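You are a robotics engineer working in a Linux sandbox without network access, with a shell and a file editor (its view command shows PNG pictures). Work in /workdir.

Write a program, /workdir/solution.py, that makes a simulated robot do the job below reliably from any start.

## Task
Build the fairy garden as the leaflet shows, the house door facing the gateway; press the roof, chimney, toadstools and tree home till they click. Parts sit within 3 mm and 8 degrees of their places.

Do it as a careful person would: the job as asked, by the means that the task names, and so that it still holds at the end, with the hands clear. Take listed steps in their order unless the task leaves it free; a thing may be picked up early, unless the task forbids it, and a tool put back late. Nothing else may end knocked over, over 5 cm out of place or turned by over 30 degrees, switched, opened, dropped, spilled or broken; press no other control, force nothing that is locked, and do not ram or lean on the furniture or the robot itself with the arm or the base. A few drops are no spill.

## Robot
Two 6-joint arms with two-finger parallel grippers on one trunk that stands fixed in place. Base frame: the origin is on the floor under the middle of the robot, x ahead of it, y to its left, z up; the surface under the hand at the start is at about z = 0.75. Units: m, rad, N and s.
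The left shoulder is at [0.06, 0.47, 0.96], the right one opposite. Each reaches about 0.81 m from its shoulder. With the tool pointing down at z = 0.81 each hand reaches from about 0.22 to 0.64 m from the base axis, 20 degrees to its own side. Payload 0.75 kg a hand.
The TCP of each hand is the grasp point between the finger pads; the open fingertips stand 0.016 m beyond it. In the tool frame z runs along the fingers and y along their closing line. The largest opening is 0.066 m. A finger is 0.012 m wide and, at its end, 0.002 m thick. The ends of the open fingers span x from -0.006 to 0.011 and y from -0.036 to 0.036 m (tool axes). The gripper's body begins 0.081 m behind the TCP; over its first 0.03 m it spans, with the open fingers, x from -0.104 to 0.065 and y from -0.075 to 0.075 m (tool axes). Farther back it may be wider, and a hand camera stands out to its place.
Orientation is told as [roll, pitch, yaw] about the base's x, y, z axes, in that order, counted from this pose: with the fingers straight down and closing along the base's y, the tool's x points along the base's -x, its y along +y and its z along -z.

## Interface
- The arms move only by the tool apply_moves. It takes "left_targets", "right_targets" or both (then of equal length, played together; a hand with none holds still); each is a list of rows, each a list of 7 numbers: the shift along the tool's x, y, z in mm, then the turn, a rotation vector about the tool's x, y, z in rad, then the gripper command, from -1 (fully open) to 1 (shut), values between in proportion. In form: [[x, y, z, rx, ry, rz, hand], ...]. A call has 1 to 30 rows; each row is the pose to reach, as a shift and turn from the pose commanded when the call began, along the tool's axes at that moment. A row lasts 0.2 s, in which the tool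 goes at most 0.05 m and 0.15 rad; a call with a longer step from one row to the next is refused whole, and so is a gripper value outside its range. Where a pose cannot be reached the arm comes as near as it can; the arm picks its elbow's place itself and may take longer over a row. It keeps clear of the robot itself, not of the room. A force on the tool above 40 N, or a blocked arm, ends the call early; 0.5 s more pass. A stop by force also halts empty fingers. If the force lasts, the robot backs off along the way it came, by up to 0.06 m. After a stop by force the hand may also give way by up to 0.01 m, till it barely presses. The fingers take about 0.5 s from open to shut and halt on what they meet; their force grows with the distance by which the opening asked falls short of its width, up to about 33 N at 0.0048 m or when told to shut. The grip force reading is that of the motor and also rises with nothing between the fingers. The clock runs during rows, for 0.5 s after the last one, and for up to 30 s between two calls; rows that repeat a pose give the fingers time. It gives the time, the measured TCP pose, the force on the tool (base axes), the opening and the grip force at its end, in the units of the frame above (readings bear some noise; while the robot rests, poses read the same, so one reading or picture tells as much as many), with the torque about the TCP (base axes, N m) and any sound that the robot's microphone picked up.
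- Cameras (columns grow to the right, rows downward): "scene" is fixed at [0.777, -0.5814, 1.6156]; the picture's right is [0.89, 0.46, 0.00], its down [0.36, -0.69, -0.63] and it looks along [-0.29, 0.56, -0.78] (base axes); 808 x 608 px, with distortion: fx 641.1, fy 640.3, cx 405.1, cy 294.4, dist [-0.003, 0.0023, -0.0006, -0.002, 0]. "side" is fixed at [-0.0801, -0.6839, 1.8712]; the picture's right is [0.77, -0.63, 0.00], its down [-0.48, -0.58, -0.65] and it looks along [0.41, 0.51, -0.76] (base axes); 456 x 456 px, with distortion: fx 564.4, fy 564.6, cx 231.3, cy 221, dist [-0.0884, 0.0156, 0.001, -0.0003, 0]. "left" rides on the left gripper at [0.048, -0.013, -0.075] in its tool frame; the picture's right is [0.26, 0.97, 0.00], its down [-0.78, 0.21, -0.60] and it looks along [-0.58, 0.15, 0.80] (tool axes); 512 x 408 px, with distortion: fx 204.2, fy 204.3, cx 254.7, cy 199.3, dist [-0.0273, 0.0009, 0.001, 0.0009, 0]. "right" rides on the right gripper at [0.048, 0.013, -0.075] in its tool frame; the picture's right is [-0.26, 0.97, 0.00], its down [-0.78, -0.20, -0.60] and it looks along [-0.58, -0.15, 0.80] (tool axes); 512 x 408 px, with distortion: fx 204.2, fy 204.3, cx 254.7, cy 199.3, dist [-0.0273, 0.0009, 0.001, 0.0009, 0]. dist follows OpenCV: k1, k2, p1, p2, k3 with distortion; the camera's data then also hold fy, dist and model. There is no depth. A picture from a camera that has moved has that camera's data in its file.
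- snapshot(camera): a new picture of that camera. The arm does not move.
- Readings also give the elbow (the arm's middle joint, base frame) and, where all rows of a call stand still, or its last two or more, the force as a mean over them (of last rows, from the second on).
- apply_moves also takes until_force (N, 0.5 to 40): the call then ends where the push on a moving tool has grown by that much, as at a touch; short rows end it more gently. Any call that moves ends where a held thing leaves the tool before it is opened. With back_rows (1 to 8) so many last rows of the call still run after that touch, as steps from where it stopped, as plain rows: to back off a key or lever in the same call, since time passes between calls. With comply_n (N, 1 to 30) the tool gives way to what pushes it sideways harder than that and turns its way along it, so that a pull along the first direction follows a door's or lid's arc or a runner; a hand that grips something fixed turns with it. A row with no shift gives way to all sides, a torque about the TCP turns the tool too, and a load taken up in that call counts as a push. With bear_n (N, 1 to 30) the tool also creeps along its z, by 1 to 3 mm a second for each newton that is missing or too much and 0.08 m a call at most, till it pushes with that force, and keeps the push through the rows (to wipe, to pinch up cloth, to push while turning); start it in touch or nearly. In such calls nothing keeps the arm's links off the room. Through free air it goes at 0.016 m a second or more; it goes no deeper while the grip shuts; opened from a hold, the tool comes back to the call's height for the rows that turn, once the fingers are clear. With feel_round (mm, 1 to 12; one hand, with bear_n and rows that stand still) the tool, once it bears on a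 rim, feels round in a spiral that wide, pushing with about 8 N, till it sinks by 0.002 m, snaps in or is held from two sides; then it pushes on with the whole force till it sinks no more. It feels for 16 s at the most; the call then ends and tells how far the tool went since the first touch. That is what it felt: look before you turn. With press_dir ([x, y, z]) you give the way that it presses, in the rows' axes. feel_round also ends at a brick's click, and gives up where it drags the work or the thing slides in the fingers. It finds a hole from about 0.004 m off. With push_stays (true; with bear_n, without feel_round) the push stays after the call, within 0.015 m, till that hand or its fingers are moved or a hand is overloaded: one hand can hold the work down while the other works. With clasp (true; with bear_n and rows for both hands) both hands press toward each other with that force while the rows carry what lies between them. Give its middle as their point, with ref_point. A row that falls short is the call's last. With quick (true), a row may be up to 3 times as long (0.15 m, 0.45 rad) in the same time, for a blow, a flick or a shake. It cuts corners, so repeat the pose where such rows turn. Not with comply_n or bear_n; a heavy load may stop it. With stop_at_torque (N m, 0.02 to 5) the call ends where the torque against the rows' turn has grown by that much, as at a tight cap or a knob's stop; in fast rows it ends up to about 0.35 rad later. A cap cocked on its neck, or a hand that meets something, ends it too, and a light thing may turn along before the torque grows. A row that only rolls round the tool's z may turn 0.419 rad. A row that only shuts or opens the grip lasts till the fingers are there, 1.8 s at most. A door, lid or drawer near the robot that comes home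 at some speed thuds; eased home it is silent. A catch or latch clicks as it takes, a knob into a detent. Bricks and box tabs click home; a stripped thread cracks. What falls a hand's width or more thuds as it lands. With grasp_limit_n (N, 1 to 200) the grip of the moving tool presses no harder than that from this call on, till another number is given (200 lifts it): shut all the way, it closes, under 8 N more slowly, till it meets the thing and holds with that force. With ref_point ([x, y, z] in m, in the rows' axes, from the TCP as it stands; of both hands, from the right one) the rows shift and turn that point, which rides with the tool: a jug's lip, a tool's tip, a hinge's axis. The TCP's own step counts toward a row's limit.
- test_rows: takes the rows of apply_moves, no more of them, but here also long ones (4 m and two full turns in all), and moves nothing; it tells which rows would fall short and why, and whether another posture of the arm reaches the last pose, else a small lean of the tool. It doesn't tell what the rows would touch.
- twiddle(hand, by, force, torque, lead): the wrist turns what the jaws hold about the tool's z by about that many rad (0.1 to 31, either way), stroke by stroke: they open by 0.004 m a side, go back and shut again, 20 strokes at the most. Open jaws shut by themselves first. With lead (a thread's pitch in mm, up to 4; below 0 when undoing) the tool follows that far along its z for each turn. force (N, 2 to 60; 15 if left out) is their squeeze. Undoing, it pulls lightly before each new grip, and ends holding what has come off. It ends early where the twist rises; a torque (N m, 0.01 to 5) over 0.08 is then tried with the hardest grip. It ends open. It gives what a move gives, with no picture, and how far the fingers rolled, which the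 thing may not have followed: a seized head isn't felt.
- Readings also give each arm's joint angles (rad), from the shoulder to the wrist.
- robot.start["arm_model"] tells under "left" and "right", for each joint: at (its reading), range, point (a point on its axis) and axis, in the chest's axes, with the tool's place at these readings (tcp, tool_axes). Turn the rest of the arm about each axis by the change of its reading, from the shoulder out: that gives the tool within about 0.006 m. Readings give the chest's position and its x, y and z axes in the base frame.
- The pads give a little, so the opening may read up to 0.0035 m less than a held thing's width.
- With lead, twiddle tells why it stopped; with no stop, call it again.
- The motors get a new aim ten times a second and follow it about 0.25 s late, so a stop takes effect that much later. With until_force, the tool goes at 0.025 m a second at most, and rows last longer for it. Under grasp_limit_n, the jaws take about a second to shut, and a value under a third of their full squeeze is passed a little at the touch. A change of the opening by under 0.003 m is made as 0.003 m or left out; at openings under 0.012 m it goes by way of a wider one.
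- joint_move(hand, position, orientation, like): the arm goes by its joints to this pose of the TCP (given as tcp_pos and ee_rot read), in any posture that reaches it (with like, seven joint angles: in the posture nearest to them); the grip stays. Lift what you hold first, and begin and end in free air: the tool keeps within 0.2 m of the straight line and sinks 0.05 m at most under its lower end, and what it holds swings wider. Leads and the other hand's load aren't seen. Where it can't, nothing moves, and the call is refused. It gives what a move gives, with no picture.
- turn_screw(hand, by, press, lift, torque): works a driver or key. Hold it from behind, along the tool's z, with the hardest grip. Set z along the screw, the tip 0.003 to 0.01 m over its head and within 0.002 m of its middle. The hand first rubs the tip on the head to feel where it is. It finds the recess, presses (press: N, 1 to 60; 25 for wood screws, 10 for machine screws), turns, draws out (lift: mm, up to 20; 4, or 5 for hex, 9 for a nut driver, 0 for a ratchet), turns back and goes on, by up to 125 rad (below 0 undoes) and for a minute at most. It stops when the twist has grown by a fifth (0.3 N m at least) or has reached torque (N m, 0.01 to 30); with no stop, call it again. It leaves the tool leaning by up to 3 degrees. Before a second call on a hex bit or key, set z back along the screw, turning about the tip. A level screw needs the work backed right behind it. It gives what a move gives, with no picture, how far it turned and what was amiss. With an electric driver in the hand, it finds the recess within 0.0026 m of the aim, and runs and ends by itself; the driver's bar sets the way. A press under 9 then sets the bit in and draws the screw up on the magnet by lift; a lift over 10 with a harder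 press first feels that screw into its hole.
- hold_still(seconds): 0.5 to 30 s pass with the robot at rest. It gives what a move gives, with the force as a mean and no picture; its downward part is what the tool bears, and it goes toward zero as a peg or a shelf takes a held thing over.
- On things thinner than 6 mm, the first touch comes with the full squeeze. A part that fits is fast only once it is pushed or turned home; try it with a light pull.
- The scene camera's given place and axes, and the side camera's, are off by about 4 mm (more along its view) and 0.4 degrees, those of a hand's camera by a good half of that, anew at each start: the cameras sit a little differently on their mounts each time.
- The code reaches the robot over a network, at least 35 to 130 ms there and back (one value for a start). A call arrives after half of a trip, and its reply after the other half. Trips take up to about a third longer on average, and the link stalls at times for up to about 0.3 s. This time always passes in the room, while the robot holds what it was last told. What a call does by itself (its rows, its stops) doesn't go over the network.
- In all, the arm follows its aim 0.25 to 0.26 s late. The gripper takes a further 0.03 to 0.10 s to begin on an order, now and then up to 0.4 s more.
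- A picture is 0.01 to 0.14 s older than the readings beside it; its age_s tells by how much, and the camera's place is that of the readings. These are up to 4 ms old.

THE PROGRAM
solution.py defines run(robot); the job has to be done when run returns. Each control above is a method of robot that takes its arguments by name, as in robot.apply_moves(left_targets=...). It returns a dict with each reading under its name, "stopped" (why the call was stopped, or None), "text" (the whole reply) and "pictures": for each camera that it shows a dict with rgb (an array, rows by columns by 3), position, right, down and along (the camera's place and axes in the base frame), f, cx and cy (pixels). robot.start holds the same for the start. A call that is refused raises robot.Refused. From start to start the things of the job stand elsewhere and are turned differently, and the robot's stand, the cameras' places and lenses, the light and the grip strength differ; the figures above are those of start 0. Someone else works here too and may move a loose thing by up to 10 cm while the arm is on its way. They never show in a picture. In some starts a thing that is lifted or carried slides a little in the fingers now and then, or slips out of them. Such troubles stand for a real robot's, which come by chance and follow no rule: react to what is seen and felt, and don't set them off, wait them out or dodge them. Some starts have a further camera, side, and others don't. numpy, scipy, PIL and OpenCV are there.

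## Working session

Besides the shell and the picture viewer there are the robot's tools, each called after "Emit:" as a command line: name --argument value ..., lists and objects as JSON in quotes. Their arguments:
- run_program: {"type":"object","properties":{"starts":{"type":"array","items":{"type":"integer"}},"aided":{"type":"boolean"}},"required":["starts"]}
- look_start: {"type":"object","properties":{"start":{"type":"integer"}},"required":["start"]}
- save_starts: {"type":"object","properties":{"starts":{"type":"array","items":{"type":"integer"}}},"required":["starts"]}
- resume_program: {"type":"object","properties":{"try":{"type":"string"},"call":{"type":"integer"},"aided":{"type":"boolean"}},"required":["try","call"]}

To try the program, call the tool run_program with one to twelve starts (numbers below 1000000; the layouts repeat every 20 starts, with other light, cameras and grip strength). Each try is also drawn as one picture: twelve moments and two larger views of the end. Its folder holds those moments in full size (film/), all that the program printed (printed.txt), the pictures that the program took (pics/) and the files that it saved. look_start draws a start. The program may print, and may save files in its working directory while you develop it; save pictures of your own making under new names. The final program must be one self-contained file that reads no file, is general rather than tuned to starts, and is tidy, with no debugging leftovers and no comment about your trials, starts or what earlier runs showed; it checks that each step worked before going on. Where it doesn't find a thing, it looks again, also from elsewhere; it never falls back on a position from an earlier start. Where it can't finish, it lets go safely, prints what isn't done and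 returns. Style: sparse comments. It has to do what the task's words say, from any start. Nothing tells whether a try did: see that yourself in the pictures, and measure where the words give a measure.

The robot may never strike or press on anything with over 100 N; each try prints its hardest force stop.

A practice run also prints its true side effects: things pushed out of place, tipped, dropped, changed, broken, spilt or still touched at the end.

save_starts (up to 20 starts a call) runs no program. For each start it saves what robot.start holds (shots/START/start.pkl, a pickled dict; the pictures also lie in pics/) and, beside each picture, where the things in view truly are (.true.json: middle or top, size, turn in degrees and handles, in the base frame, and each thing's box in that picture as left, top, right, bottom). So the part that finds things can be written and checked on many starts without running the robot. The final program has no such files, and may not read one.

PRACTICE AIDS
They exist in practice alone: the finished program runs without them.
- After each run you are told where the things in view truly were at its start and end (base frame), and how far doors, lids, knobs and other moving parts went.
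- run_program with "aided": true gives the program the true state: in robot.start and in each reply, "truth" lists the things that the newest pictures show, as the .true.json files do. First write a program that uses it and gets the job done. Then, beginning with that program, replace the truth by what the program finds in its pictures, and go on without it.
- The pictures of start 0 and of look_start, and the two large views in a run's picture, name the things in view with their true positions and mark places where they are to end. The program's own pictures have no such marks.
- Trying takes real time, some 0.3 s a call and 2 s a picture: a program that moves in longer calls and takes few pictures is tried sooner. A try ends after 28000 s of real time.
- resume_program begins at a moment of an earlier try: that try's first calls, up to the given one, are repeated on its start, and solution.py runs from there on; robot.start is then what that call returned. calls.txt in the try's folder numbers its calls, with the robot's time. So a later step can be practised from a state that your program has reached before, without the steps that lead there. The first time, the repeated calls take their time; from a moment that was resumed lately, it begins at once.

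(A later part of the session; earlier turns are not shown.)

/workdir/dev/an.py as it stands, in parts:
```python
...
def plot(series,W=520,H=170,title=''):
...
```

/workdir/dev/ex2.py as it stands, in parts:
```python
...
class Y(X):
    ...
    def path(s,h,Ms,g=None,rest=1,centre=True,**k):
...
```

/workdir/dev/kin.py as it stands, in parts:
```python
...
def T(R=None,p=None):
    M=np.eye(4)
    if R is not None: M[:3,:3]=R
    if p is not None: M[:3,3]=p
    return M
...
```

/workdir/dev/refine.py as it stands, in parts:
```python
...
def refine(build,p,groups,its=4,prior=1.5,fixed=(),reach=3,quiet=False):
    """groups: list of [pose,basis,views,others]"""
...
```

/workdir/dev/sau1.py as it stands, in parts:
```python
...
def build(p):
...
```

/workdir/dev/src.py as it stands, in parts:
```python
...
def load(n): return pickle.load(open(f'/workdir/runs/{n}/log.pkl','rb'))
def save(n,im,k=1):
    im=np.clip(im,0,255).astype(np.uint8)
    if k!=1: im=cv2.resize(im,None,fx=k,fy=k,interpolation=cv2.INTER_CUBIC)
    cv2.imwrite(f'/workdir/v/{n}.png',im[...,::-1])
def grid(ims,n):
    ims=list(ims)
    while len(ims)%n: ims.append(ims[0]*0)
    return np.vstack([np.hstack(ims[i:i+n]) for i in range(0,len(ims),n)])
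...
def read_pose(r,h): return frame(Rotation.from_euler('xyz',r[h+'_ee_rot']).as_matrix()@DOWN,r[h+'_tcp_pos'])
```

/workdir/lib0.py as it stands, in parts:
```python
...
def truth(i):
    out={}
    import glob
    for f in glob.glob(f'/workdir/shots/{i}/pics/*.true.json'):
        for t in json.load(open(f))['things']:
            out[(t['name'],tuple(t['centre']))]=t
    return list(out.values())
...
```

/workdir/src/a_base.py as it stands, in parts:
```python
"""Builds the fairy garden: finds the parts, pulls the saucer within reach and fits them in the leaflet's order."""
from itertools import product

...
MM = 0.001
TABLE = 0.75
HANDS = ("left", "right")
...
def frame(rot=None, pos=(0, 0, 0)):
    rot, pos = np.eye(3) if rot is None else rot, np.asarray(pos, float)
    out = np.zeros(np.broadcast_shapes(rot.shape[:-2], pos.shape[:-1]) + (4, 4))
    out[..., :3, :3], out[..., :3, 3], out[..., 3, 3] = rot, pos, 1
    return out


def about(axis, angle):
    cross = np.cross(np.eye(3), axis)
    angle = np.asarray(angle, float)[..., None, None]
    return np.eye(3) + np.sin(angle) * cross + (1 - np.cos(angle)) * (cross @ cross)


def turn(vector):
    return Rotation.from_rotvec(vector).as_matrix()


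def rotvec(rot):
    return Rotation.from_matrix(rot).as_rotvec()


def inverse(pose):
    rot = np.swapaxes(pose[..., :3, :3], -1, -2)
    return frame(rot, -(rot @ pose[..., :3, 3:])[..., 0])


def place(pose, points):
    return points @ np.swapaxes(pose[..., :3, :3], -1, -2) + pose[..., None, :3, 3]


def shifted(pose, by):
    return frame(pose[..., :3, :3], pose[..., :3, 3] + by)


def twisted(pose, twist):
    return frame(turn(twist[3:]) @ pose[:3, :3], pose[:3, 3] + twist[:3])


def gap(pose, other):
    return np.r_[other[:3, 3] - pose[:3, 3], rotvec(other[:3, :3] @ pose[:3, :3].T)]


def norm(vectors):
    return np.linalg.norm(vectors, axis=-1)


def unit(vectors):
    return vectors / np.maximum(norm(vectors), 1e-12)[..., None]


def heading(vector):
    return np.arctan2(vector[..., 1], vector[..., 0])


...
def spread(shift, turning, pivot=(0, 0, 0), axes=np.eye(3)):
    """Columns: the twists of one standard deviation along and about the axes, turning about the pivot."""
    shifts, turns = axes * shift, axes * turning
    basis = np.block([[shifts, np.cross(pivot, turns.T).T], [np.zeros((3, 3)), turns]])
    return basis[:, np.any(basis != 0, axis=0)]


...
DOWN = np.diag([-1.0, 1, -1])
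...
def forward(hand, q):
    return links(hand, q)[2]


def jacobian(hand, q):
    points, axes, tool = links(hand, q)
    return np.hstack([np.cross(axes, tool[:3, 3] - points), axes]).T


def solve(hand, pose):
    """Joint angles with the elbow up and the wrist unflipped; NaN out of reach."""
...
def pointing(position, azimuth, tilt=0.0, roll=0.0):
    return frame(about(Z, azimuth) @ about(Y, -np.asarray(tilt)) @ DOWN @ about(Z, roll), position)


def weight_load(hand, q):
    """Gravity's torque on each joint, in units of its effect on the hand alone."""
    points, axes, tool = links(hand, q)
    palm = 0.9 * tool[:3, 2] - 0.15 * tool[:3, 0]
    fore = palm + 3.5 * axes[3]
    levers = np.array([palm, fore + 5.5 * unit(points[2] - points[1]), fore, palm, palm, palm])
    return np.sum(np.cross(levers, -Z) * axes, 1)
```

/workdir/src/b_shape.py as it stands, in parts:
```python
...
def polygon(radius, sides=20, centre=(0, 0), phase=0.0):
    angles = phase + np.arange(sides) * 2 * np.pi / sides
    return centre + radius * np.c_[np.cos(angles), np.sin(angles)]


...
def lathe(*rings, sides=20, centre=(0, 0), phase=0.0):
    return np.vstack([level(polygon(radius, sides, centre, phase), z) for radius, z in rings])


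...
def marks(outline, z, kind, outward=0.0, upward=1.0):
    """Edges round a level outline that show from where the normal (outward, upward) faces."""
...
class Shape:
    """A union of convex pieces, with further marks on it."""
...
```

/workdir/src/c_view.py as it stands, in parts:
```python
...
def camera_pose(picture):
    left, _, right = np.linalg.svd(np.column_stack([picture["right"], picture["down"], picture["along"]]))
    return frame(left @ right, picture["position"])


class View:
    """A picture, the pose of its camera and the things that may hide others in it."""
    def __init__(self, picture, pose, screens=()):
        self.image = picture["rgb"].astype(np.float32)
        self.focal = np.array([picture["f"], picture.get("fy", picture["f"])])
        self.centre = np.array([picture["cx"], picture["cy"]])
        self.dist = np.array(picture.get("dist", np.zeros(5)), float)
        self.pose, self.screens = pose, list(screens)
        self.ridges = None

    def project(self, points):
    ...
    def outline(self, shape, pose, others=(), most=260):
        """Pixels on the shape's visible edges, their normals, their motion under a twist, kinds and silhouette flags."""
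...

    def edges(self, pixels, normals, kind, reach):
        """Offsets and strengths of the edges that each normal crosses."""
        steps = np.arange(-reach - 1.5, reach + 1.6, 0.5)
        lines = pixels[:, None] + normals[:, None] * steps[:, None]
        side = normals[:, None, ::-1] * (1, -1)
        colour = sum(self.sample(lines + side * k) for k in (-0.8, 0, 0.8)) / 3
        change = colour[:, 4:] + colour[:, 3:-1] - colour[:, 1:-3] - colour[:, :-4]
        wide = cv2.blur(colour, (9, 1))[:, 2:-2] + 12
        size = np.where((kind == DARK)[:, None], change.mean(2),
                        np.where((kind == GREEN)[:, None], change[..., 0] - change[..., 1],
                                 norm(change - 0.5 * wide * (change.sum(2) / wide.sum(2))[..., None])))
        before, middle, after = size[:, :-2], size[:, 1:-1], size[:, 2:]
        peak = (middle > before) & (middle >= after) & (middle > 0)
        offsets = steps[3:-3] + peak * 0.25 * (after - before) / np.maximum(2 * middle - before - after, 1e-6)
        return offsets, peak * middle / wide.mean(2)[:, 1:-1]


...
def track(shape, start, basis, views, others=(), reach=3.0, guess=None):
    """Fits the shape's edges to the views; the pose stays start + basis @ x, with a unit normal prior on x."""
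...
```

```bash
cd /workdir/dev; cat > t.py <<'E'
from sau1 import *
from refine import refine
p=pickle.load(open('saucer.pkl','rb'))
p['ssq']=np.r_[p['ssq'],0]; p['str']=np.r_[p['str'],0]
b2=lambda p:build({**p,'ssq':p['ssq']*[1,1,1,0.05],'str':p['str']*[1,1,1,0.05]})
G=[[np.eye(4),spread(0.004,0.03),[v],()] for v in views]
p,F=refine(b2,p,G,4,fixed=['zi',('rim',0),('h9',1),('h10',1)],prior=3)
a=-np.arctan2(*(p['h10']-p['h9'])[1::-1]); R=about(Z,a)[:2,:2]; print(np.degrees(a),np.degrees(p['ssq'][3]*0.05+a),np.degrees(p['str'][3]*0.05+a))
for k in p:
    if k[0] in'hs': print(k,(R@p[k][:2]).round(2).tolist(),p[k][2].round(2),norm(p[k][:2]).round(2))
E
time python t.py
```

```text
rms 0.373 score 0.822 step 0.41
rms 0.363 score 0.823 step 0.13
rms 0.363 score 0.823 step 0.09
rms 0.362 score 0.823 step 0.06
zi 28.50; rim 119.93 119.56 34.41; shouse -25.82 57.39 32.61; sround -24.78 1.56 12.63; ssq -21.17 -34.32 16.49 0.34; str 1.32 -65.81 17.69 0.31; spot 45.58 -26.38 11.77; h0 40.90 70.51 3.75; h1 81.40 33.10 3.71; h2 -86.14 10.70 3.75; h3 102.47 -3.63 2.78; h4 95.07 -38.69 2.81; h5 82.06 -61.57 2.79; h6 55.93 -86.09 2.85; h7 -86.03 -55.78 2.86; h8 -61.35 -82.12 2.90; h9 -21.09 -97.42 2.80; h10 28.92 -96.36 2.79
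-1.20577958414989 -0.24470106036560652 -0.30470139748731745
shouse [-24.61, 57.93] 32.61 62.94
sround [-24.74, 2.09] 12.63 24.82
ssq [-21.89, -33.87] 16.49 40.33
str [-0.07, -65.82] 17.69 65.82
spot [45.02, -27.34] 11.77 52.67
h0 [42.37, 69.63] 3.75 81.51
h1 [82.08, 31.38] 3.71 87.87
h2 [-85.9, 12.51] 3.75 86.8
h3 [102.37, -5.79] 2.78 102.54
h4 [94.23, -40.68] 2.81 102.64
h5 [80.75, -63.28] 2.79 102.59
h6 [54.1, -87.24] 2.85 102.66
h7 [-87.18, -53.95] 2.86 102.53
h8 [-63.07, -80.81] 2.9 102.51
h9 [-23.14, -96.95] 2.8 99.67
h10 [26.89, -96.95] 2.79 100.61
real	0m20.509s
user	0m17.436s
sys	0m0.434s
```

```bash
cd /workdir/src; python - <<'E'
s=open('c_view.py').read()
s=s.replace('''        self.ridges = None
''','')
s=s.replace('''    def edges(self, pixels''','''    @cached_property
    def ridges(self):
        """Edge strength times the cosine and sine of twice the edge's direction, blurred a little."""
        smooth = cv2.GaussianBlur(self.image, (0, 0), 0.8)
        light = cv2.blur(smooth, (5, 5)).mean(2) + 12
        gx, gy = (cv2.Sobel(smooth, -1, *order, scale=0.25) for order in ((1, 0), (0, 1)))
        pair = np.dstack([(gx * gx - gy * gy).sum(2), 2 * (gx * gy).sum(2)])
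        return cv2.GaussianBlur(pair / (norm(pair) + (0.2 * light) ** 2)[..., None], (0, 0), 1.0)

    def read(self, image, pixels):
        column, row = (np.clip(pixels[..., k] + 0.5, 0, image.shape[1 - k] - 1).astype(int) for k in range(2))
        return image[row, column]

    def edges(self, pixels''')
s+='''

def seek(shape, start, basis, views, others=(), tries=700):
    """Tracks from a start that may be far off, after a random search that narrows down on the best matches."""
    random = np.random.default_rng(0)
    size = basis.shape[1]
    centre, leaders = np.zeros(size), np.zeros((1, size))
    for width in (1.2, 0.4, 0.15, 0.06):
        trials = leaders[random.integers(len(leaders), size=tries)] + width * random.normal(size=(tries, size))
        score = -0.004 * np.sum(trials ** 2, 1)
        for view in views:
            pixels, normals, flow, _, _ = view.outline(shape, twisted(start, basis @ centre), others, 110)
            if len(pixels) > 3:
                moved = pixels + np.moveaxis(flow @ basis @ (trials - centre).T, 2, 0)
                double = np.c_[normals[:, 0] ** 2 - normals[:, 1] ** 2, 2 * normals[:, 0] * normals[:, 1]]
                score += np.sum(view.read(view.ridges, moved) * double, (1, 2)) / max(len(pixels), 20) / len(views)
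        leaders = trials[np.argsort(-score)[:12]]
        centre = leaders[0]
    return track(shape, start, basis, views, others, guess=centre)
'''
open('c_view.py','w').write(s)
s=open('a_base.py').read()
s=s.replace("from itertools import product","from functools import cached_property\nfrom itertools import product")
s=s.replace('''    palm = 0.9 * tool[:3, 2] - 0.15 * tool[:3, 0]
    fore = palm + 3.5 * axes[3]
    levers = np.array([palm, fore + 5.5 * unit(points[2] - points[1]), fore, palm, palm, palm])
    return np.sum(np.cross(levers, -Z) * axes, 1)''','''    palm = 0.9 * tool[..., :3, 2] - 0.15 * tool[..., :3, 0]
    fore = palm + 3.5 * axes[..., 3, :]
    whole = fore + 5.5 * unit(points[..., 2, :] - points[..., 1, :])
    return np.sum(np.cross(np.stack([palm, whole, fore, palm, palm, palm], -2), -Z) * axes, -1)''')
open('a_base.py','w').write(s)
E
cat > d_kit.py <<'E'


# ---------------------------------------------------------------- the kit (mm; the saucer's frame is on the table)

LAWN, CHAMFER = 30, 1.5
PEG_HOLES = {"tall stalk": (42, 70), "short stalk": (82, 32), "tree": (-86, 12)}
SOCKETS = {"house": polygon(32.6, 32, (-25, 58)), "round stone": polygon(12.6, 20, (-25, 2)),
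           "square stone": polygon(16.45, 4, (-22, -34), np.pi / 4), "flower pot": polygon(11.75, 20, (45, -27)),
           "three-sided stone": polygon(17.7, 3, (0, -66), np.pi / 2)}
FENCE_PLACES = [frame(about(Z, a + np.pi / 2), about(Z, a) @ X * 101 * MM) for a in np.radians([-48, -13, -138])]
GATE_PLACE = frame(pos=(2 * MM, -97 * MM, 0))


def hole_marks(centre, radius, top):
    return np.vstack([marks(polygon(radius, 12, centre), top - CHAMFER, DARK, -1, 1),
                      marks(polygon(radius + CHAMFER, 12, centre), top, DARK, 1, -1)])


def saucer_shape():
    posts = [place(pose, np.outer((-half, half), X * MM))[:, :2] / MM
             for pose, half in [*product(FENCE_PLACES, [18]), (GATE_PLACE, 25)]]
    return Shape([lathe((104, 0), (126, 24), (126, LAWN - 2))], plain=False, extra=[
        *(hole_marks(centre, 3.8, LAWN) for centre in PEG_HOLES.values()),
        *(hole_marks(centre, 2.85, LAWN) for centre in np.vstack(posts)),
        *(marks(outline, LAWN - CHAMFER, DARK, -1, -0.3) for outline in SOCKETS.values()),
        marks(polygon(120, 96), LAWN, GREEN, -1, 0), marks(polygon(119.6, 96), 34.4, GREEN, 1, 0)])


SAUCER = saucer_shape()
E
cat > e_arm.py <<'E'


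# ---------------------------------------------------------------- arms

SAG = np.array([0, 2.7, 3.3, 12, 3, 0]) / 1000
PLAY = np.array([4.5, 12.5, 9, 3, 3, 4.5]) / 1000
# one standard deviation of the joints' zero, their give under gravity, and the camera's mounting
FLAWS = np.r_[0.03, 0.01, 0.01, 0.05, 0.03, 0.05, 1e-5, 0.001, 0.001, 0.004, 0.004, 0.003, [0.002] * 3, [0.004] * 3]
OPEN = 0.066


class Dropped(Exception):
    pass


class Arm:
    """One arm: keeps the commanded pose, and makes up for the joints' zero, sag and friction."""

    def __init__(self, robot, hand):
        self.robot, self.hand = robot, hand
        self.flaws, self.bias, self.grip = np.zeros(len(FLAWS)), np.zeros((2, 6)), -1.0
        self.note(robot.start)
        self.command = self.reading
        self.mount = inverse(self.reading) @ camera_pose(robot.start["pictures"][hand])

    def note(self, reply):
        rot = Rotation.from_euler("xyz", reply[self.hand + "_ee_rot"]).as_matrix()
        self.reading = frame(rot @ DOWN, reply[self.hand + "_tcp_pos"])
        self.q = solve(self.hand, self.reading)
        self.width, self.force = reply[self.hand + "_width"], np.array(reply[self.hand + "_wrist_force"])
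        self.reply = reply

    def error(self, q, flaws=None):
        flaws = self.flaws if flaws is None else flaws
        return flaws[:6] + flaws[6:12] * weight_load(self.hand, q)

    def camera(self, q, flaws=None):
        flaws = self.flaws if flaws is None else flaws
        return forward(self.hand, q + self.error(q, flaws)) @ twisted(self.mount, flaws[12:])

    @property
    def joints(self):
        return self.q + self.error(self.q)

    @property
    def pose(self):
        return forward(self.hand, self.joints)

    def send(self, poses, **options):
        steps = inverse(self.command) @ np.asarray(poses)
        rows = np.column_stack([steps[:, :3, 3] / MM, rotvec(steps[:, :3, :3]), np.full(len(steps), self.grip)])
        reply = self.robot.apply_moves(**{self.hand + "_targets": rows.tolist()}, **options)
        self.command = poses[-1]
        self.note(reply)
        return reply

    def follow(self, path, rest=1, learn=True):
        """Moves through these true joint angles."""
        goals = path - self.error(path - self.error(path))
        way, last, orders = np.zeros(6), self.q, []
        for goal in goals:
            way, last = np.clip(way + (goal - last) / 0.001, -1, 1), goal
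            orders.append(goal - SAG * weight_load(self.hand, goal) + PLAY * way + self.bias[0] + self.bias[1] * way)
        orders += orders[-1:] * rest + [orders[-1] - 0.6 * (PLAY + self.bias[1]) * way]
        poses = forward(self.hand, np.array(orders))
        for k in range(0, len(poses), 30):
            self.send(poses[k:k + 30])
        if learn:
            self.bias += 0.4 * np.clip(last - self.q, -0.006, 0.006) * np.array([np.abs(way), way])

    def between(self, start, end, speed=1.0):
        """Joint angles at an even pace from start to end."""
        ends = forward(self.hand, start + np.linspace(0, 1, 9)[:, None] * (end - start))
        steps = np.array([gap(a, b) for a, b in zip(ends, ends[1:])])
        count = int(8 * max(norm(steps[:, :3]).max() / 0.036, norm(steps[:, 3:]).max() / 0.115) / speed) + 1
        return start + np.arange(1, count + 1)[:, None] / count * (end - start)

    def line(self, start, end, step=0.025):
        change = gap(start, end)
        count = int(max(norm(change[:3]) / step, norm(change[3:]) / 0.1)) + 1
        return solve(self.hand, np.array([twisted(start, change * (k + 1) / count) for k in range(count)]))

    def go(self, pose, step=0.025, **options):
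        self.follow(self.line(self.pose, pose, step), **options)

    def swing(self, pose):
        self.follow(self.between(self.joints, solve(self.hand, pose)))

    def fingers(self, width, force=None):
        self.grip = float(np.clip(1 - 2 * width / OPEN, -1, 1))
        self.send([self.command], **({"grasp_limit_n": force} if force else {}))


def camera_spread(view, pose, shift, turning):
    """A thing's apparent motion when the camera is that far off."""
    return spread(shift, turning, view.pose[:3, 3] - pose[:3, 3])


def calibrate(arms, sightings, saucers):
    """Fits both arms' flaws and the saucer's poses to sightings (hand, readings, epoch, camera in saucer frame, weight)."""
    count = len(FLAWS)

    def unpack(x):
        moves = x[2 * count:].reshape(-1, 3) * (0.01, 0.01, 0.05)
        return x[:2 * count].reshape(2, count) * FLAWS, np.array(
            [twisted(pose, np.r_[dx, dy, 0, 0, 0, yaw]) for pose, (dx, dy, yaw) in zip(saucers, moves)])

    groups = [[np.array(column) for column in zip(*(s[1:] for s in sightings if s[0] == hand))] for hand in HANDS]

    def misfit(x):
        flaws, poses = unpack(x)
        out = [x]
        for hand, flaw, group in zip(HANDS, flaws, groups):
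            if group:
                q, epoch, seen, weight = group
                off = seen @ inverse(arms[hand].camera(q, flaw)) @ poses[epoch]
                out.append(np.einsum("nij,nj->ni", weight, np.c_[off[:, :3, 3], rotvec(off[:, :3, :3])]).ravel())
        return np.concatenate(out)

    start = np.concatenate([arms[hand].flaws / FLAWS for hand in HANDS] + [np.zeros(3 * len(saucers))])
    result = least_squares(misfit, start, loss="soft_l1", f_scale=3, max_nfev=8, diff_step=None)
    flaws, poses = unpack(result.x)
    for hand, flaw in zip(HANDS, flaws):
        arms[hand].flaws = flaw
    return list(poses), result.fun[len(start):]


def sighting_weight(view, fit):
    """Turns the saucer's misfit, in its own frame, into standard deviations."""
    slack = camera_spread(view, fit.pose, 0.0002, 0.001)
    info = fit.info + np.diag([1e2] * 3 + [1.0] * 3)
    return np.linalg.cholesky(np.linalg.inv(np.linalg.inv(info) + slack @ slack.T)).T @ np.kron(np.eye(2), fit.pose[:3, :3])
E
cd ../dev; cat > cal1.py <<'E'
from src import *
sys.path.insert(0,'/workdir'); import lib0
class FakeRobot:
    def __init__(s,st): s.start=st
def tr(i,name): return [t for t in lib0.truth(i) if t['name']==name][0]
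def offline(i,sel=None,verbose=True):
    st,log=load(f'004_start{i}'); arms={h:Arm(FakeRobot(st),h) for h in HANDS}; t=tr(i,'garden saucer')
    S=[frame(about(Z,np.radians(t['yaw']+2)),[t['centre'][0]+0.004,t['centre'][1]-0.004,TABLE])]; sg=[]; n={h:0 for h in HANDS}
    for e in log:
        if e['name']!='snapshot' or e['k']['camera'] not in HANDS: continue
        h=e['k']['camera']; a=arms[h]; a.note(e['last']); v=View(e['r']['pictures'][h],a.camera(a.q)); t0=time.time()
        f=seek(SAUCER,S[0],camera_spread(v,S[0],*((0.008,0.05) if n[h]==0 else (0.004,0.015))),[v]); t1=time.time()
        g=gap(S[0],f.pose)
        if f.score>0.6 and f.count>60:
            n[h]+=1; sg.append((h,a.q,0,inverse(f.pose)@v.pose,sighting_weight(v,f))); S,r=calibrate(arms,sg,S)
        if verbose: print(h[0],'%.2f'%f.score,f.count,(g*1000).round(1),'%.2f %.2f'%(t1-t0,time.time()-t1))
    print(i,'rms',r.std(),S[0][:2,3],np.degrees(heading(S[0][:,0])),t['centre'],t['yaw'])
    for h in HANDS: print(arms[h].flaws*1000)
    return arms,S
if __name__=='__main__':
    for i in range(3): offline(i,verbose=i==2)
E
python cal1.py
```

```text
0 rms 0.622050820246974 [0.54 0.01] -94.29979691078624 [0.539, 0.013, 0.767] -94.0
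[ 4.3   4.56 -1.36 -5.83 12.82 15.36 -0.   -0.32  0.06 -2.04  0.2   0.07  0.86  0.37 -0.47 -2.5   5.15 -0.02]
[ -2.68   4.58  -1.86   3.66   9.28 -27.39   0.     0.01   0.04  -1.5    0.94   0.2   -3.5    1.7    0.56  -1.62  -1.45  -0.63]
1 rms 0.5605983753727231 [0.36 0.01] 178.3951344649555 [0.366, 0.008, 0.767] 179.0
[  8.51  -8.29   3.05 -41.41  18.02 -75.82   0.     0.17   0.18   2.54  -1.69   0.3    2.07   1.65  -1.49  -1.43   5.69  -0.84]
[ -0.04  -8.28  10.32 -10.42  28.09 -46.63  -0.     0.16   0.74   1.91   0.52  -0.11   2.15  -2.2    0.41  -2.93   1.22   0.22]
r 0.74 180 [  5.8   5.4  -1.8 -26.  -58.8 -24. ] 0.04 0.18
r 0.75 246 [-0.3  0.9 -0.1 -1.4 -0.6 -3.9] 0.06 0.17
r 0.89 176 [ 0.9  0.6  0.2 -5.1 -2.3 -3.9] 0.04 0.14
r 0.79 195 [-0.8 -0.6 -1.  -2.8  3.9 -1.5] 0.04 0.12
r 0.69 188 [ 0.  -0.5  0.1 -1.9 -1.2 -2.6] 0.04 0.13
r 0.82 219 [ 0.6 -0.2  0.3 -1.9  1.4 -1.8] 0.04 0.12
r 0.66 204 [ 0.5 -0.3  0.3 -3.1 -3.7 -1.5] 0.04 0.09
r 0.82 219 [-0.1  0.2 -0.2 -1.5 -2.7 -0.7] 0.04 0.10
r 0.82 174 [ 0.3 -0.4  0.2 -2.6  0.9 -1. ] 0.04 0.17
r 0.84 209 [-0.7  0.9 -0.5  0.9 -3.   0.6] 0.04 0.10
r 0.73 215 [-0.1 -0.4 -0.5 -2.7 -1.7 -1.8] 0.04 0.12
r 0.66 219 [ 0.4 -0.7 -0.1 -2.1 -1.5 -1.1] 0.04 0.10
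r 0.74 196 [ 0.3 -0.6 -0.4  0.3  1.5 -0.3] 0.04 0.12
l 0.86 195 [  9.9  -7.9  -0.4  27.3 -32.3 -65.4] 0.04 0.30
l 0.85 199 [ 2.2 -3.2  0.1 -4.5  2.2 -8.3] 0.04 0.29
l 0.75 232 [ 0.7 -0.5  0.  -2.7  0.2 -0.5] 0.04 0.25
l 0.85 196 [-0.   0.5  0.1  2.9 -1.1  0. ] 0.04 0.21
l 0.87 182 [-0.9  0.  -0.4  2.5  4.4  1.6] 0.05 0.20
l 0.94 168 [ 1.3  0.3  0.1  3.3  1.3 -0.7] 0.03 0.20
l 0.76 221 [ 0.2 -0.1  0.4 -0.2 -0.8  0.2] 0.04 0.32
l 0.88 211 [-0.4  0.1  0.4 -0.2  2.2 -1.7] 0.04 0.34
l 0.92 183 [-0.5 -0.2  0.2  0.9  3.1 -0. ] 0.04 0.25
l 0.88 216 [0.2 0.4 0.4 2.1 0.5 0.6] 0.04 0.20
l 0.78 256 [ 0.4 -0.1  0.   1.9 -2.2  1.7] 0.04 0.20
l 0.82 233 [-0.1 -0.1  0.4  1.2 -0.1  1.3] 0.04 0.24
2 rms 0.6787869233912325 [0.54 0.04] -90.28913976045432 [0.545, 0.04, 0.767] -90.0
[ -0.32   0.73  -3.73  -6.5    9.11 -58.71  -0.     0.14  -0.33  -2.01  -0.76  -0.34   1.11   0.07   1.3   -2.12  -0.01  -0.42]
[-23.7   -7.62   3.94  61.43  20.68 -12.86   0.     0.17   0.49   0.61  -2.72  -0.07   0.91  -0.3   -2.43  -0.75  -1.24   0.03]
```

```bash
cd /workdir; cat > dev/rec.py <<'E'
from src import *
class Rec:
    def __init__(s,robot): s.r=robot; s.start=robot.start; s.log=[]; s.last=robot.start; s.tag=''; s.extra={}; s.Refused=robot.Refused; s.truth=robot.start.get('truth')
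    def __getattr__(s,name):
        def call(**k):
            r=getattr(s.r,name)(**k)
            if 'clock' in r: s.last=r
            if r.get('truth'): s.truth=r['truth']
            s.log.append(dict(name=name,k=k,r=r,last=s.last,tag=s.tag))
            if r.get('stopped'): print(len(s.log),'STOP',r['stopped'])
            for key in r:
                if 'reach' in key or 'sound' in key or 'hear' in key: print(len(s.log),key,r[key])
            return r
        return call
    def dump(s): pickle.dump((s.start,s.log),open('log.pkl','wb')); pickle.dump(s.extra,open('extra.pkl','wb'))
def okq(q): return (q[...,2]>0.45)&(q[...,2]<2.6)&(q[...,1]<1.2)&(q[...,4]>0.3)&(q[...,4]<2.1)&(np.abs(q[...,3])<2.0)&(np.abs(q[...,5])<2.8)
def look_pose(arm,point,dist,az,tilt,lean=0.25):
    M=pointing(np.zeros(3),az,tilt); ray=np.array([-np.sin(lean),0,np.cos(lean)])
    return shifted(M,point-place(M,arm.mount[:3,3]+ray*dist)[...,0,:])
def snap(R,arm): return View(R.snapshot(camera=arm.hand)['pictures'][arm.hand],arm.camera(arm.q))
def home(h): return pointing([0.3,0.36 if h=='left' else -0.36,0.98],-0.4 if h=='left' else 0.4,0.1)
def calib(R,arms,S,hands=HANDS):
    sg=[]
    for h in hands:
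        a=arms[h]; n=0; c=S[0][:3,3]+[0,0,0.03]; az0=heading(c-SHOULDER[h])
        for d,az,tilt,lean in((0.3,0,0.3,0.2),(0.26,0.9,0.5,0.2),(0.26,-0.9,0.5,0.2),(0.22,-0.4,0.3,0.45),(0.22,0.5,0.3,0.45),(0.32,0,0.55,0.3)):
            for extra in np.arange(0,0.6,0.05):
                M=look_pose(a,c+unit((SHOULDER[h]-c)*[1,1,0])*extra*0.2,d,az0+az,tilt+extra*0.3,lean)
                if okq(solve(h,M)) and M[2,3]>0.86: break
            else: continue
            a.swing(M); v=snap(R,a); f=seek(SAUCER,S[0],camera_spread(v,S[0],*((0.008,0.05) if n==0 else (0.004,0.015))),[v])
            if f.score>0.6 and f.count>60: n+=1; sg.append((h,a.q,0,inverse(f.pose)@v.pose,sighting_weight(v,f))); S,r=calibrate(arms,sg,S)
        a.go(shifted(a.pose,[0,0,0.02])); a.swing(home(h)); print(h,n,a.flaws*1000)
    return S,sg
def tru(R,name): return [t for t in R.truth if t['name']==name][0]
def tpose(t,z=TABLE): return frame(about(Z,np.radians(t['yaw'])),[*t['centre'][:2],z])
E
cat > solution.py <<'E'
import sys; sys.path.insert(0,'/workdir/dev')
from rec import *
def run(robot):
    R=Rec(robot)
    try: main(R)
    finally: R.dump()
def main(R):
    arms={h:Arm(R,h) for h in HANDS}; T0=list(R.truth)
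    for h in HANDS: arms[h].swing(home(h))
    R.tag='bg'; R.snapshot(camera='scene')
    R.tag='cal'; S,sg=calib(R,arms,[tpose(tru(R,'garden saucer'))],('right','left'))
    R.extra.update(flaws={h:arms[h].flaws for h in HANDS},S=S,truth=T0)
    mode=0 if abs(T0[0]['centre'][0]-0.539)<0.002 else 1 if T0[0]['centre'][0]<0.4 else 2
    if mode==0:
        a,b=arms['left'],arms['right']; P=np.array([0.40,0.0,0.95])
        b.swing(look_pose(b,P,0.26,0.8,0.35,0.12)); R.tag='hullbg'; snap(R,b); R.tag='hull'
        for tilt,az in((1.25,-0.8),(0.5,-0.2)):
            for roll in np.linspace(-2.7,2.7,10):
                M=pointing(P,az,tilt); M=M@frame(about(Z,roll),[0,0,0.07]); q=solve('left',M); q[5]=roll
                if np.isnan(q).any(): print('no',tilt,roll); continue
                a.follow(a.between(a.joints,q)); snap(R,b); R.snapshot(camera='scene')
        a.swing(home('left')); b.swing(home('right'))
        return
    rng=np.random.default_rng(0); out=[]
    if mode==2:
        for h in HANDS:
            a=arms[h]
            for k in range(10):
                while True:
                    p=np.array([0.38,0,0.87])+rng.uniform(-1,1,3)*[0.08,0.08,0]; M=pointing(p,heading(p-SHOULDER[h])+rng.uniform(-1,1),rng.uniform(0,0.9))
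                    if okq(solve(h,M)): break
                R.tag='ctl'; a.swing(shifted(M,[0,0,0.05])); E=[]
                for dz in (0.012,0.006,0.003,0.003,0.003,-0.003,-0.01):
                    G=shifted(M,[0,0,dz]); a.go(G,step=0.012); E.append(gap(G,a.pose)[:3]*1000); out.append((h,k,dz,solve(h,G),a.joints,solve(h,a.command)-a.q,a.force))
                print(h,k,np.array(E).round(1).tolist())
                a.go(shifted(M,[0,0,0.05]))
            print(a.bias*1000); a.swing(home(h))
        R.extra['ctl']=out; return
    for t in T0[1:]:
        c=np.array(t['centre']); h='left' if c[1]>0.1 or 'stalk' in t['name'] else 'right'; a=arms[h]; R.tag=t['name']; n=0; az0=heading(c-SHOULDER[h])
        if t['name']=='fence panel' and R.extra.get('fence'): continue
        R.extra['fence']=R.extra.get('fence') or t['name']=='fence panel'
        for az,tilt in((-1.2,0.1),(0,0.55),(1.2,0.3)):
            for k in np.arange(0,1,0.1):
                M=look_pose(a,c,0.15+0.05*k+(0.03 if 'gate' in t['name'] or 'fence' in t['name'] else 0),az0+az*(1-0.5*k),tilt+k*0.4,0.4)
                if okq(solve(h,M)) and M[2,3]>(0.858 if h=='left' else 0.83): break
            else: continue
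            a.swing(shifted(M,[0,0,0.05]) if okq(solve(h,shifted(M,[0,0,0.05]))) else M); a.go(M); snap(R,a); a.go(shifted(M,[0,0,0.05]))
    for h in HANDS: arms[h].swing(home(h))
E
```

```text
(no output)
```

Emit:
run_program --starts '[0,1,2]' --aided true

```text
start 0: the program ran to its end; ended at 132 s after 98 calls; force stops 0; side effects: none; picture: runs/007_start0/film.png
truly, at the start (base frame, m): garden saucer middle [0.539, 0.013, 0.767], turned -94.0 degrees; pot house middle [0.506, -0.404, 0.777], turned -88.0 degrees; round stepping stone middle [0.436, -0.342, 0.758], turned 97.0 degrees; square stepping stone middle [0.556, -0.168, 0.758], turned -123.0 degrees; three-sided stepping stone middle [0.507, -0.161, 0.758], turned 79.0 degrees; little flower pot middle [0.708, -0.285, 0.769], turned 154.0 degrees; fence panel middle [0.422, 0.335, 0.78], turned -93.0 degrees; fence panel middle [0.467, 0.333, 0.78], turned -93.0 degrees; fence panel middle [0.512, 0.331, 0.78], turned -93.0 degrees; garden gateway middle [0.557, 0.329, 0.798], turned -93.0 degrees; house roof middle [0.426, -0.239, 0.768], turned 21.0 degrees; chimney middle [0.354, 0.378, 0.756], turned 162.0 degrees; tall stalk middle [0.626, 0.196, 0.757], turned 53.0 degrees; red toadstool cap middle [0.358, -0.066, 0.76], turned -125.0 degrees; short stalk middle [0.628, 0.397, 0.757], turned -4.0 degrees; orange toadstool cap middle [0.268, -0.263, 0.759], turned -140.0 degrees
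truly, at the end (base frame, m): garden saucer middle [0.539, 0.013, 0.767], turned -94.0 degrees; pot house middle [0.506, -0.404, 0.777], turned -88.0 degrees; round stepping stone middle [0.436, -0.342, 0.758], turned 97.0 degrees; square stepping stone middle [0.556, -0.168, 0.758], turned -123.0 degrees; three-sided stepping stone middle [0.507, -0.161, 0.758], turned 79.0 degrees; little flower pot middle [0.708, -0.285, 0.769], turned 154.0 degrees; fence panel middle [0.422, 0.335, 0.78], turned -93.0 degrees; fence panel middle [0.467, 0.333, 0.78], turned -93.0 degrees; fence panel middle [0.512, 0.331, 0.78], turned -93.0 degrees; garden gateway middle [0.557, 0.329, 0.798], turned -93.0 degrees; house roof middle [0.426, -0.239, 0.768], turned 21.0 degrees; chimney middle [0.354, 0.378, 0.756], turned 162.0 degrees; tall stalk middle [0.626, 0.196, 0.757], turned 53.0 degrees; red toadstool cap middle [0.358, -0.066, 0.76], turned -125.0 degrees; short stalk middle [0.628, 0.397, 0.757], turned -4.0 degrees; orange toadstool cap middle [0.268, -0.263, 0.759], turned -140.0 degrees
right 6 [ -1.71   2.17  -0.66   5.56  11.8  -23.47  -0.     0.    -0.02  -0.97  -0.75   0.    -2.87   1.86   1.63  -1.25  -2.97  -0.62]
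left 6 [ 4.49 -3.62  1.59 -7.07 16.55 18.97  0.    0.33  0.13  0.93 -1.19  0.    1.71  0.14 -0.3  -2.98  2.13  0.01]

start 1: the program crashed; ended at 138 s after 78 calls; force stops 0; side effects: none; picture: runs/007_start1/film.png
truly, at the start (base frame, m): garden saucer middle [0.366, 0.008, 0.767], turned 179.0 degrees; pot house middle [0.617, -0.259, 0.777], turned 76.0 degrees; round stepping stone middle [0.518, -0.163, 0.758], turned -68.0 degrees; square stepping stone middle [0.344, 0.173, 0.758], turned -131.0 degrees; three-sided stepping stone middle [0.325, -0.312, 0.758], turned -96.0 degrees; little flower pot middle [0.742, -0.253, 0.769], turned -139.0 degrees; fence panel middle [0.452, 0.365, 0.78], turned -92.0 degrees; fence panel middle [0.497, 0.363, 0.78], turned -92.0 degrees; fence panel middle [0.542, 0.362, 0.78], turned -92.0 degrees; garden gateway middle [0.587, 0.36, 0.798], turned -92.0 degrees; house roof middle [0.579, -0.055, 0.773], turned 65.0 degrees; chimney middle [0.506, 0.451, 0.756], turned 57.0 degrees; tall stalk middle [0.663, 0.282, 0.757], turned -15.0 degrees; red toadstool cap middle [0.414, -0.182, 0.76], turned 136.0 degrees; short stalk middle [0.371, 0.38, 0.757], turned -162.0 degrees; orange toadstool cap middle [0.656, -0.396, 0.759], turned 147.0 degrees
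truly, at the end (base frame, m): garden saucer middle [0.366, 0.008, 0.767], turned 179.0 degrees; pot house middle [0.617, -0.259, 0.777], turned 76.0 degrees; round stepping stone middle [0.518, -0.163, 0.758], turned -68.0 degrees; square stepping stone middle [0.344, 0.173, 0.758], turned -131.0 degrees; three-sided stepping stone middle [0.325, -0.312, 0.758], turned -96.0 degrees; little flower pot middle [0.742, -0.253, 0.769], turned -139.0 degrees; fence panel middle [0.452, 0.365, 0.78], turned -92.0 degrees; fence panel middle [0.497, 0.363, 0.78], turned -92.0 degrees; fence panel middle [0.542, 0.362, 0.78], turned -92.0 degrees; garden gateway middle [0.587, 0.36, 0.798], turned -92.0 degrees; house roof middle [0.579, -0.055, 0.773], turned 65.0 degrees; chimney middle [0.506, 0.451, 0.756], turned 57.0 degrees; tall stalk middle [0.663, 0.282, 0.757], turned -15.0 degrees; red toadstool cap middle [0.414, -0.182, 0.76], turned 136.0 degrees; short stalk middle [0.371, 0.38, 0.757], turned -162.0 degrees; orange toadstool cap middle [0.656, -0.396, 0.759], turned 147.0 degrees
right 6 [ -1.62  -3.46   4.67  -8.82  30.   -52.14  -0.     0.14   0.31  -0.36   0.86  -0.01   1.86  -2.3    0.25  -3.2    1.19   0.19]
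left 6 [ 14.31  -7.02   0.05 -42.58  19.84 -69.88  -0.     0.29  -0.06   1.24   1.06  -0.01   2.56   1.73  -1.53  -1.23   6.03  -0.85]
  r = _umath_linalg.det(a, signature=signature)
Traceback (most recent call last):
  File "solution.py", line 5, in run
    try: main(R)
         ~~~~^^^
  File "solution.py", line 48, in main
    a.swing(shifted(M,[0,0,0.05]) if okq(solve(h,shifted(M,[0,0,0.05]))) else M); a.go(M); snap(R,a); a.go(shifted(M,[0,0,0.05]))
                                                                                                      ~~~~^^^^^^^^^^^^^^^^^^^^^^^
  File "/workdir/src/e_arm.py", line 84, in go
    self.follow(self.line(self.pose, pose, step), **options)
    ~~~~~~~~~~~^^^^^^^^^^^^^^^^^^^^^^^^^^^^^^^^^^^^^^^^^^^^^
  File "/workdir/src/e_arm.py", line 67, in follow
    self.send(poses[k:k + 30])
    ~~~~~~~~~^^^^^^^^^^^^^^^^^
  File "/workdir/src/e_arm.py", line 51, in send
    rows = np.column_stack([steps[:, :3, 3] / MM, rotvec(steps[:, :3, :3]), np.full(len(steps), self.grip)])
                                                  ~~~~~~^^^^^^^^^^^^^^^^^^
  File "/workdir/src/a_base.py", line 37, in rotvec
    return Rotation.from_matrix(rot).as_rotvec()
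           ~~~~~~~~~~~~~~~~~~~~^^^^^
  File "scipy/spatial/transform/_rotation.pyx", line 1159, in scipy.spatial.transform._rotation.Rotation.from_matrix
numpy.linalg.LinAlgError: SVD did not converge

start 2: the program ran to its end; ended at 327 s after 213 calls; force stops 0; side effects: none; picture: runs/007_start2/film.png
truly, at the start (base frame, m): garden saucer middle [0.545, 0.04, 0.767], turned -90.0 degrees; pot house middle [0.39, -0.376, 0.777], turned 60.0 degrees; round stepping stone middle [0.403, -0.165, 0.758], turned -168.0 degrees; square stepping stone middle [0.471, -0.336, 0.758], turned -114.0 degrees; three-sided stepping stone middle [0.374, -0.112, 0.758], turned 67.0 degrees; little flower pot middle [0.632, -0.289, 0.769], turned -145.0 degrees; fence panel middle [0.45, 0.34, 0.78], turned -90.0 degrees; fence panel middle [0.495, 0.34, 0.78], turned -90.0 degrees; fence panel middle [0.54, 0.34, 0.78], turned -90.0 degrees; garden gateway middle [0.585, 0.34, 0.798], turned -90.0 degrees; house roof middle [0.613, -0.146, 0.771], turned 2.0 degrees; chimney middle [0.638, 0.206, 0.756], turned -124.0 degrees; tall stalk middle [0.379, 0.17, 0.757], turned 103.0 degrees; red toadstool cap middle [0.435, -0.239, 0.76], turned -95.0 degrees; short stalk middle [0.592, 0.416, 0.757], turned 179.0 degrees; orange toadstool cap middle [0.492, -0.217, 0.759], turned 163.0 degrees
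truly, at the end (base frame, m): garden saucer middle [0.545, 0.04, 0.767], turned -90.0 degrees; pot house middle [0.39, -0.376, 0.777], turned 60.0 degrees; round stepping stone middle [0.403, -0.165, 0.758], turned -168.0 degrees; square stepping stone middle [0.471, -0.336, 0.758], turned -114.0 degrees; three-sided stepping stone middle [0.374, -0.112, 0.758], turned 67.0 degrees; little flower pot middle [0.632, -0.289, 0.769], turned -145.0 degrees; fence panel middle [0.45, 0.34, 0.78], turned -90.0 degrees; fence panel middle [0.495, 0.34, 0.78], turned -90.0 degrees; fence panel middle [0.54, 0.34, 0.78], turned -90.0 degrees; garden gateway middle [0.585, 0.34, 0.798], turned -90.0 degrees; house roof middle [0.613, -0.146, 0.771], turned 2.0 degrees; chimney middle [0.638, 0.206, 0.756], turned -124.0 degrees; tall stalk middle [0.379, 0.17, 0.757], turned 103.0 degrees; red toadstool cap middle [0.435, -0.239, 0.76], turned -95.0 degrees; short stalk middle [0.592, 0.416, 0.757], turned 179.0 degrees; orange toadstool cap middle [0.492, -0.217, 0.759], turned 163.0 degrees
 -1.3, -0.9], [0.8, -1.0, 1.4], [-1.4, 0.9, -0.7], [-0.4, -1.2, 0.2], [0.4, 2.3, -1.1], [1.2, -0.5, 3.7], [-1.1, -0.0, 0.6]]
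left 4 [[-1.0, -1.1, 3.8], [0.1, -0.7, -0.1], [-0.7, -0.5, -0.9], [-0.2, -0.3, -0.7], [0.0, -0.4, -0.4], [-0.3, 1.2, 0.2], [1.3, -0.2, 0.2]]
left 5 [[0.7, -0.9, -2.0], [0.5, 0.4, -0.6], [0.7, 0.5, 1.3], [1.2, 0.3, 1.2], [0.2, 2.4, -2.2], [0.4, -0.1, 2.2], [1.5, -1.0, 0.7]]
left 6 [[-1.3, 0.6, -0.7], [-0.1, -0.2, -0.7], [0.2, -1.0, 2.5], [0.8, -1.4, 0.2], [-0.5, 0.5, -1.3], [-0.1, 0.3, -1.3], [0.8, 0.1, 1.6]]
left 7 [[0.1, 0.8, 1.5], [1.2, 0.3, -0.4], [-0.4, -0.3, -1.6], [-0.3, -1.5, -1.0], [-3.0, 1.2, -5.1], [2.3, -2.7, 4.2], [1.3, 0.9, 2.6]]
left 8 [[-0.7, -0.4, -1.1], [1.3, 1.8, -1.6], [1.1, 1.6, 2.4], [1.2, 2.1, -0.4], [-0.0, 1.0, -0.7], [-0.1, -0.4, -1.1], [-1.1, 0.9, -2.3]]
left 9 [[0.9, -1.0, 1.7], [0.9, -0.5, -1.4], [0.9, -1.5, 1.7], [-0.2, 0.1, 0.6], [-1.4, 0.9, 0.1], [1.1, 0.3, -0.4], [-1.0, 1.5, -1.2]]
[[ -1.8    5.96  22.98  -8.34 -11.21   2.35]
 [  0.31   1.57  -0.8   -1.48   0.45   1.64]]
right 0 [[-0.7, -0.9, -0.7], [-0.1, 1.2, 0.4], [-1.3, -0.4, -0.7], [2.5, 2.8, 3.5], [-0.1, -1.3, 0.8], [-0.1, -0.0, 1.7], [-0.2, 0.1, -1.9]]
right 1 [[-0.0, 0.4, 2.7], [0.1, 0.7, -1.0], [-0.1, -0.5, 1.7], [1.7, 1.6, 6.2], [0.5, 1.4, -0.7], [0.7, 0.7, -1.2], [-1.6, -1.5, -5.0]]
right 2 [[-0.3, -1.7, 3.9], [-0.4, 0.2, 6.0], [0.3, 0.8, 0.6], [-0.6, -0.2, -0.6], [0.1, 0.2, 2.6], [-0.2, -0.1, 1.0], [-0.2, -1.3, -2.0]]
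right 3 [[1.4, -1.4, -1.4], [-1.2, -0.9, 0.3], [-0.6, -0.7, 0.5], [0.0, 1.0, 2.8], [1.6, 1.5, 0.4], [0.4, 0.1, -0.1], [0.6, 0.2, -0.8]]
right 4 [[-0.6, 0.4, -0.2], [-1.4, -0.9, 1.4], [-1.5, -0.3, -1.5], [-0.9, 0.8, 0.7], [0.7, -0.5, 1.0], [0.9, -1.7, 1.0], [0.5, -0.1, -3.9]]
right 5 [[-0.4, 1.6, 0.8], [-0.8, 0.8, -0.4], [-2.7, -0.3, -1.0], [-1.7, 0.3, -0.6], [0.1, 1.0, 2.0], [1.6, 0.5, -2.4], [-0.4, 0.6, 0.1]]
right 6 [[0.5, -0.6, 2.0], [-2.5, -0.6, 1.2], [-0.4, -0.6, -1.7], [-0.5, -0.4, 1.8], [0.0, -0.5, 1.5], [-1.0, -0.1, -1.5], [-0.0, 0.1, -3.1]]
right 7 [[1.8, 0.4, 1.2], [0.7, 0.5, 0.1], [0.5, 0.3, 1.7], [-0.3, -0.5, 1.1], [0.0, 0.4, 0.1], [-0.3, 1.0, -1.7], [1.5, 0.4, 0.9]]
right 8 [[-1.3, 0.2, -0.1], [0.3, 1.2, 2.1], [0.8, 0.5, 0.4], [1.4, 0.7, 0.1], [0.1, 0.5, -0.6], [2.2, -2.1, 0.8], [1.8, -3.2, -0.6]]
right 9 [[-0.1, -0.0, -1.7], [-1.0, -0.2, -0.8], [0.0, -0.8, 0.6], [-1.0, 0.5, -1.2], [-0.2, -0.5, -0.2], [0.8, 0.4, 0.4], [0.2, -1.3, -0.6]]
[[-0.83 16.59  6.79  6.16  0.72 -2.72]
 [-1.46  0.93 -2.75 -3.93 -0.58 -0.26]]
```

```bash
cd /workdir/dev; cat > t.py <<'E'
from src import *
from an import plot
st,log=load('007_start2'); ims=[]
for h in HANDS:
    cmd=read_pose(st,h); D=[];Tq=[];G=[];Q=[]
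    for e in log:
        if e['name']!='apply_moves' or h+'_targets' not in e['k']: continue
        r=np.array(e['k'][h+'_targets'][-1]); cmd=cmd@frame(turn(r[3:6]),r[:3]*MM)
        q=solve(h,read_pose(e['r'],h)); W=np.r_[e['r'][h+'_wrist_force'],e['r'][h+'_moment']]
        D.append(solve(h,cmd)-q); Tq.append(jacobian(h,q).T@W); G.append(weight_load(h,q)); Q.append(q)
    D=np.array(D)*1000;Tq=np.array(Tq);G=np.array(G)
    for j in range(6):
        A=np.c_[Tq[:,j],G[:,j],np.ones(len(D))]; c=np.linalg.lstsq(A,D[:,j],rcond=None)[0]; print(h,j,c,(D[:,j]-A@c).std().round(2),Tq[:,j].std().round(3))
        if h=='left': ims.append(plot([D[:,j],Tq[:,j]*-[10,8,12,50,50,50][j]],W=900,H=220,title=f'{h}{j} cmd-q, -tau'))
save('a',grid(ims,2))
E
python t.py
```

```text
left 0 [-0.6  0.  -0.5] 2.44 0.355
left 1 [-4.8 -2.9 11.4] 5.59 0.47
left 2 [-1.3  3.8 -5.1] 7.46 0.732
left 3 [-7.3 -4.3 -8.4] 4.74 0.098
left 4 [-3.8 -0.3 -7.8] 5.74 0.504
left 5 [ -23.6 1263.5   -1. ] 5.31 0.029
right 0 [-1.9  0.  -0.2] 2.58 0.438
right 1 [-3.2 -2.4 13.8] 7.62 0.44
right 2 [ -0.4  19.3 -65.5] 10.56 0.73
right 3 [-0.6 -2.9 -0.9] 4.66 0.124
right 4 [ -5.1 -16.   -2.3] 6.24 0.566
right 5 [ -9.6 -65.4  -0.2] 4.86 0.028
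```

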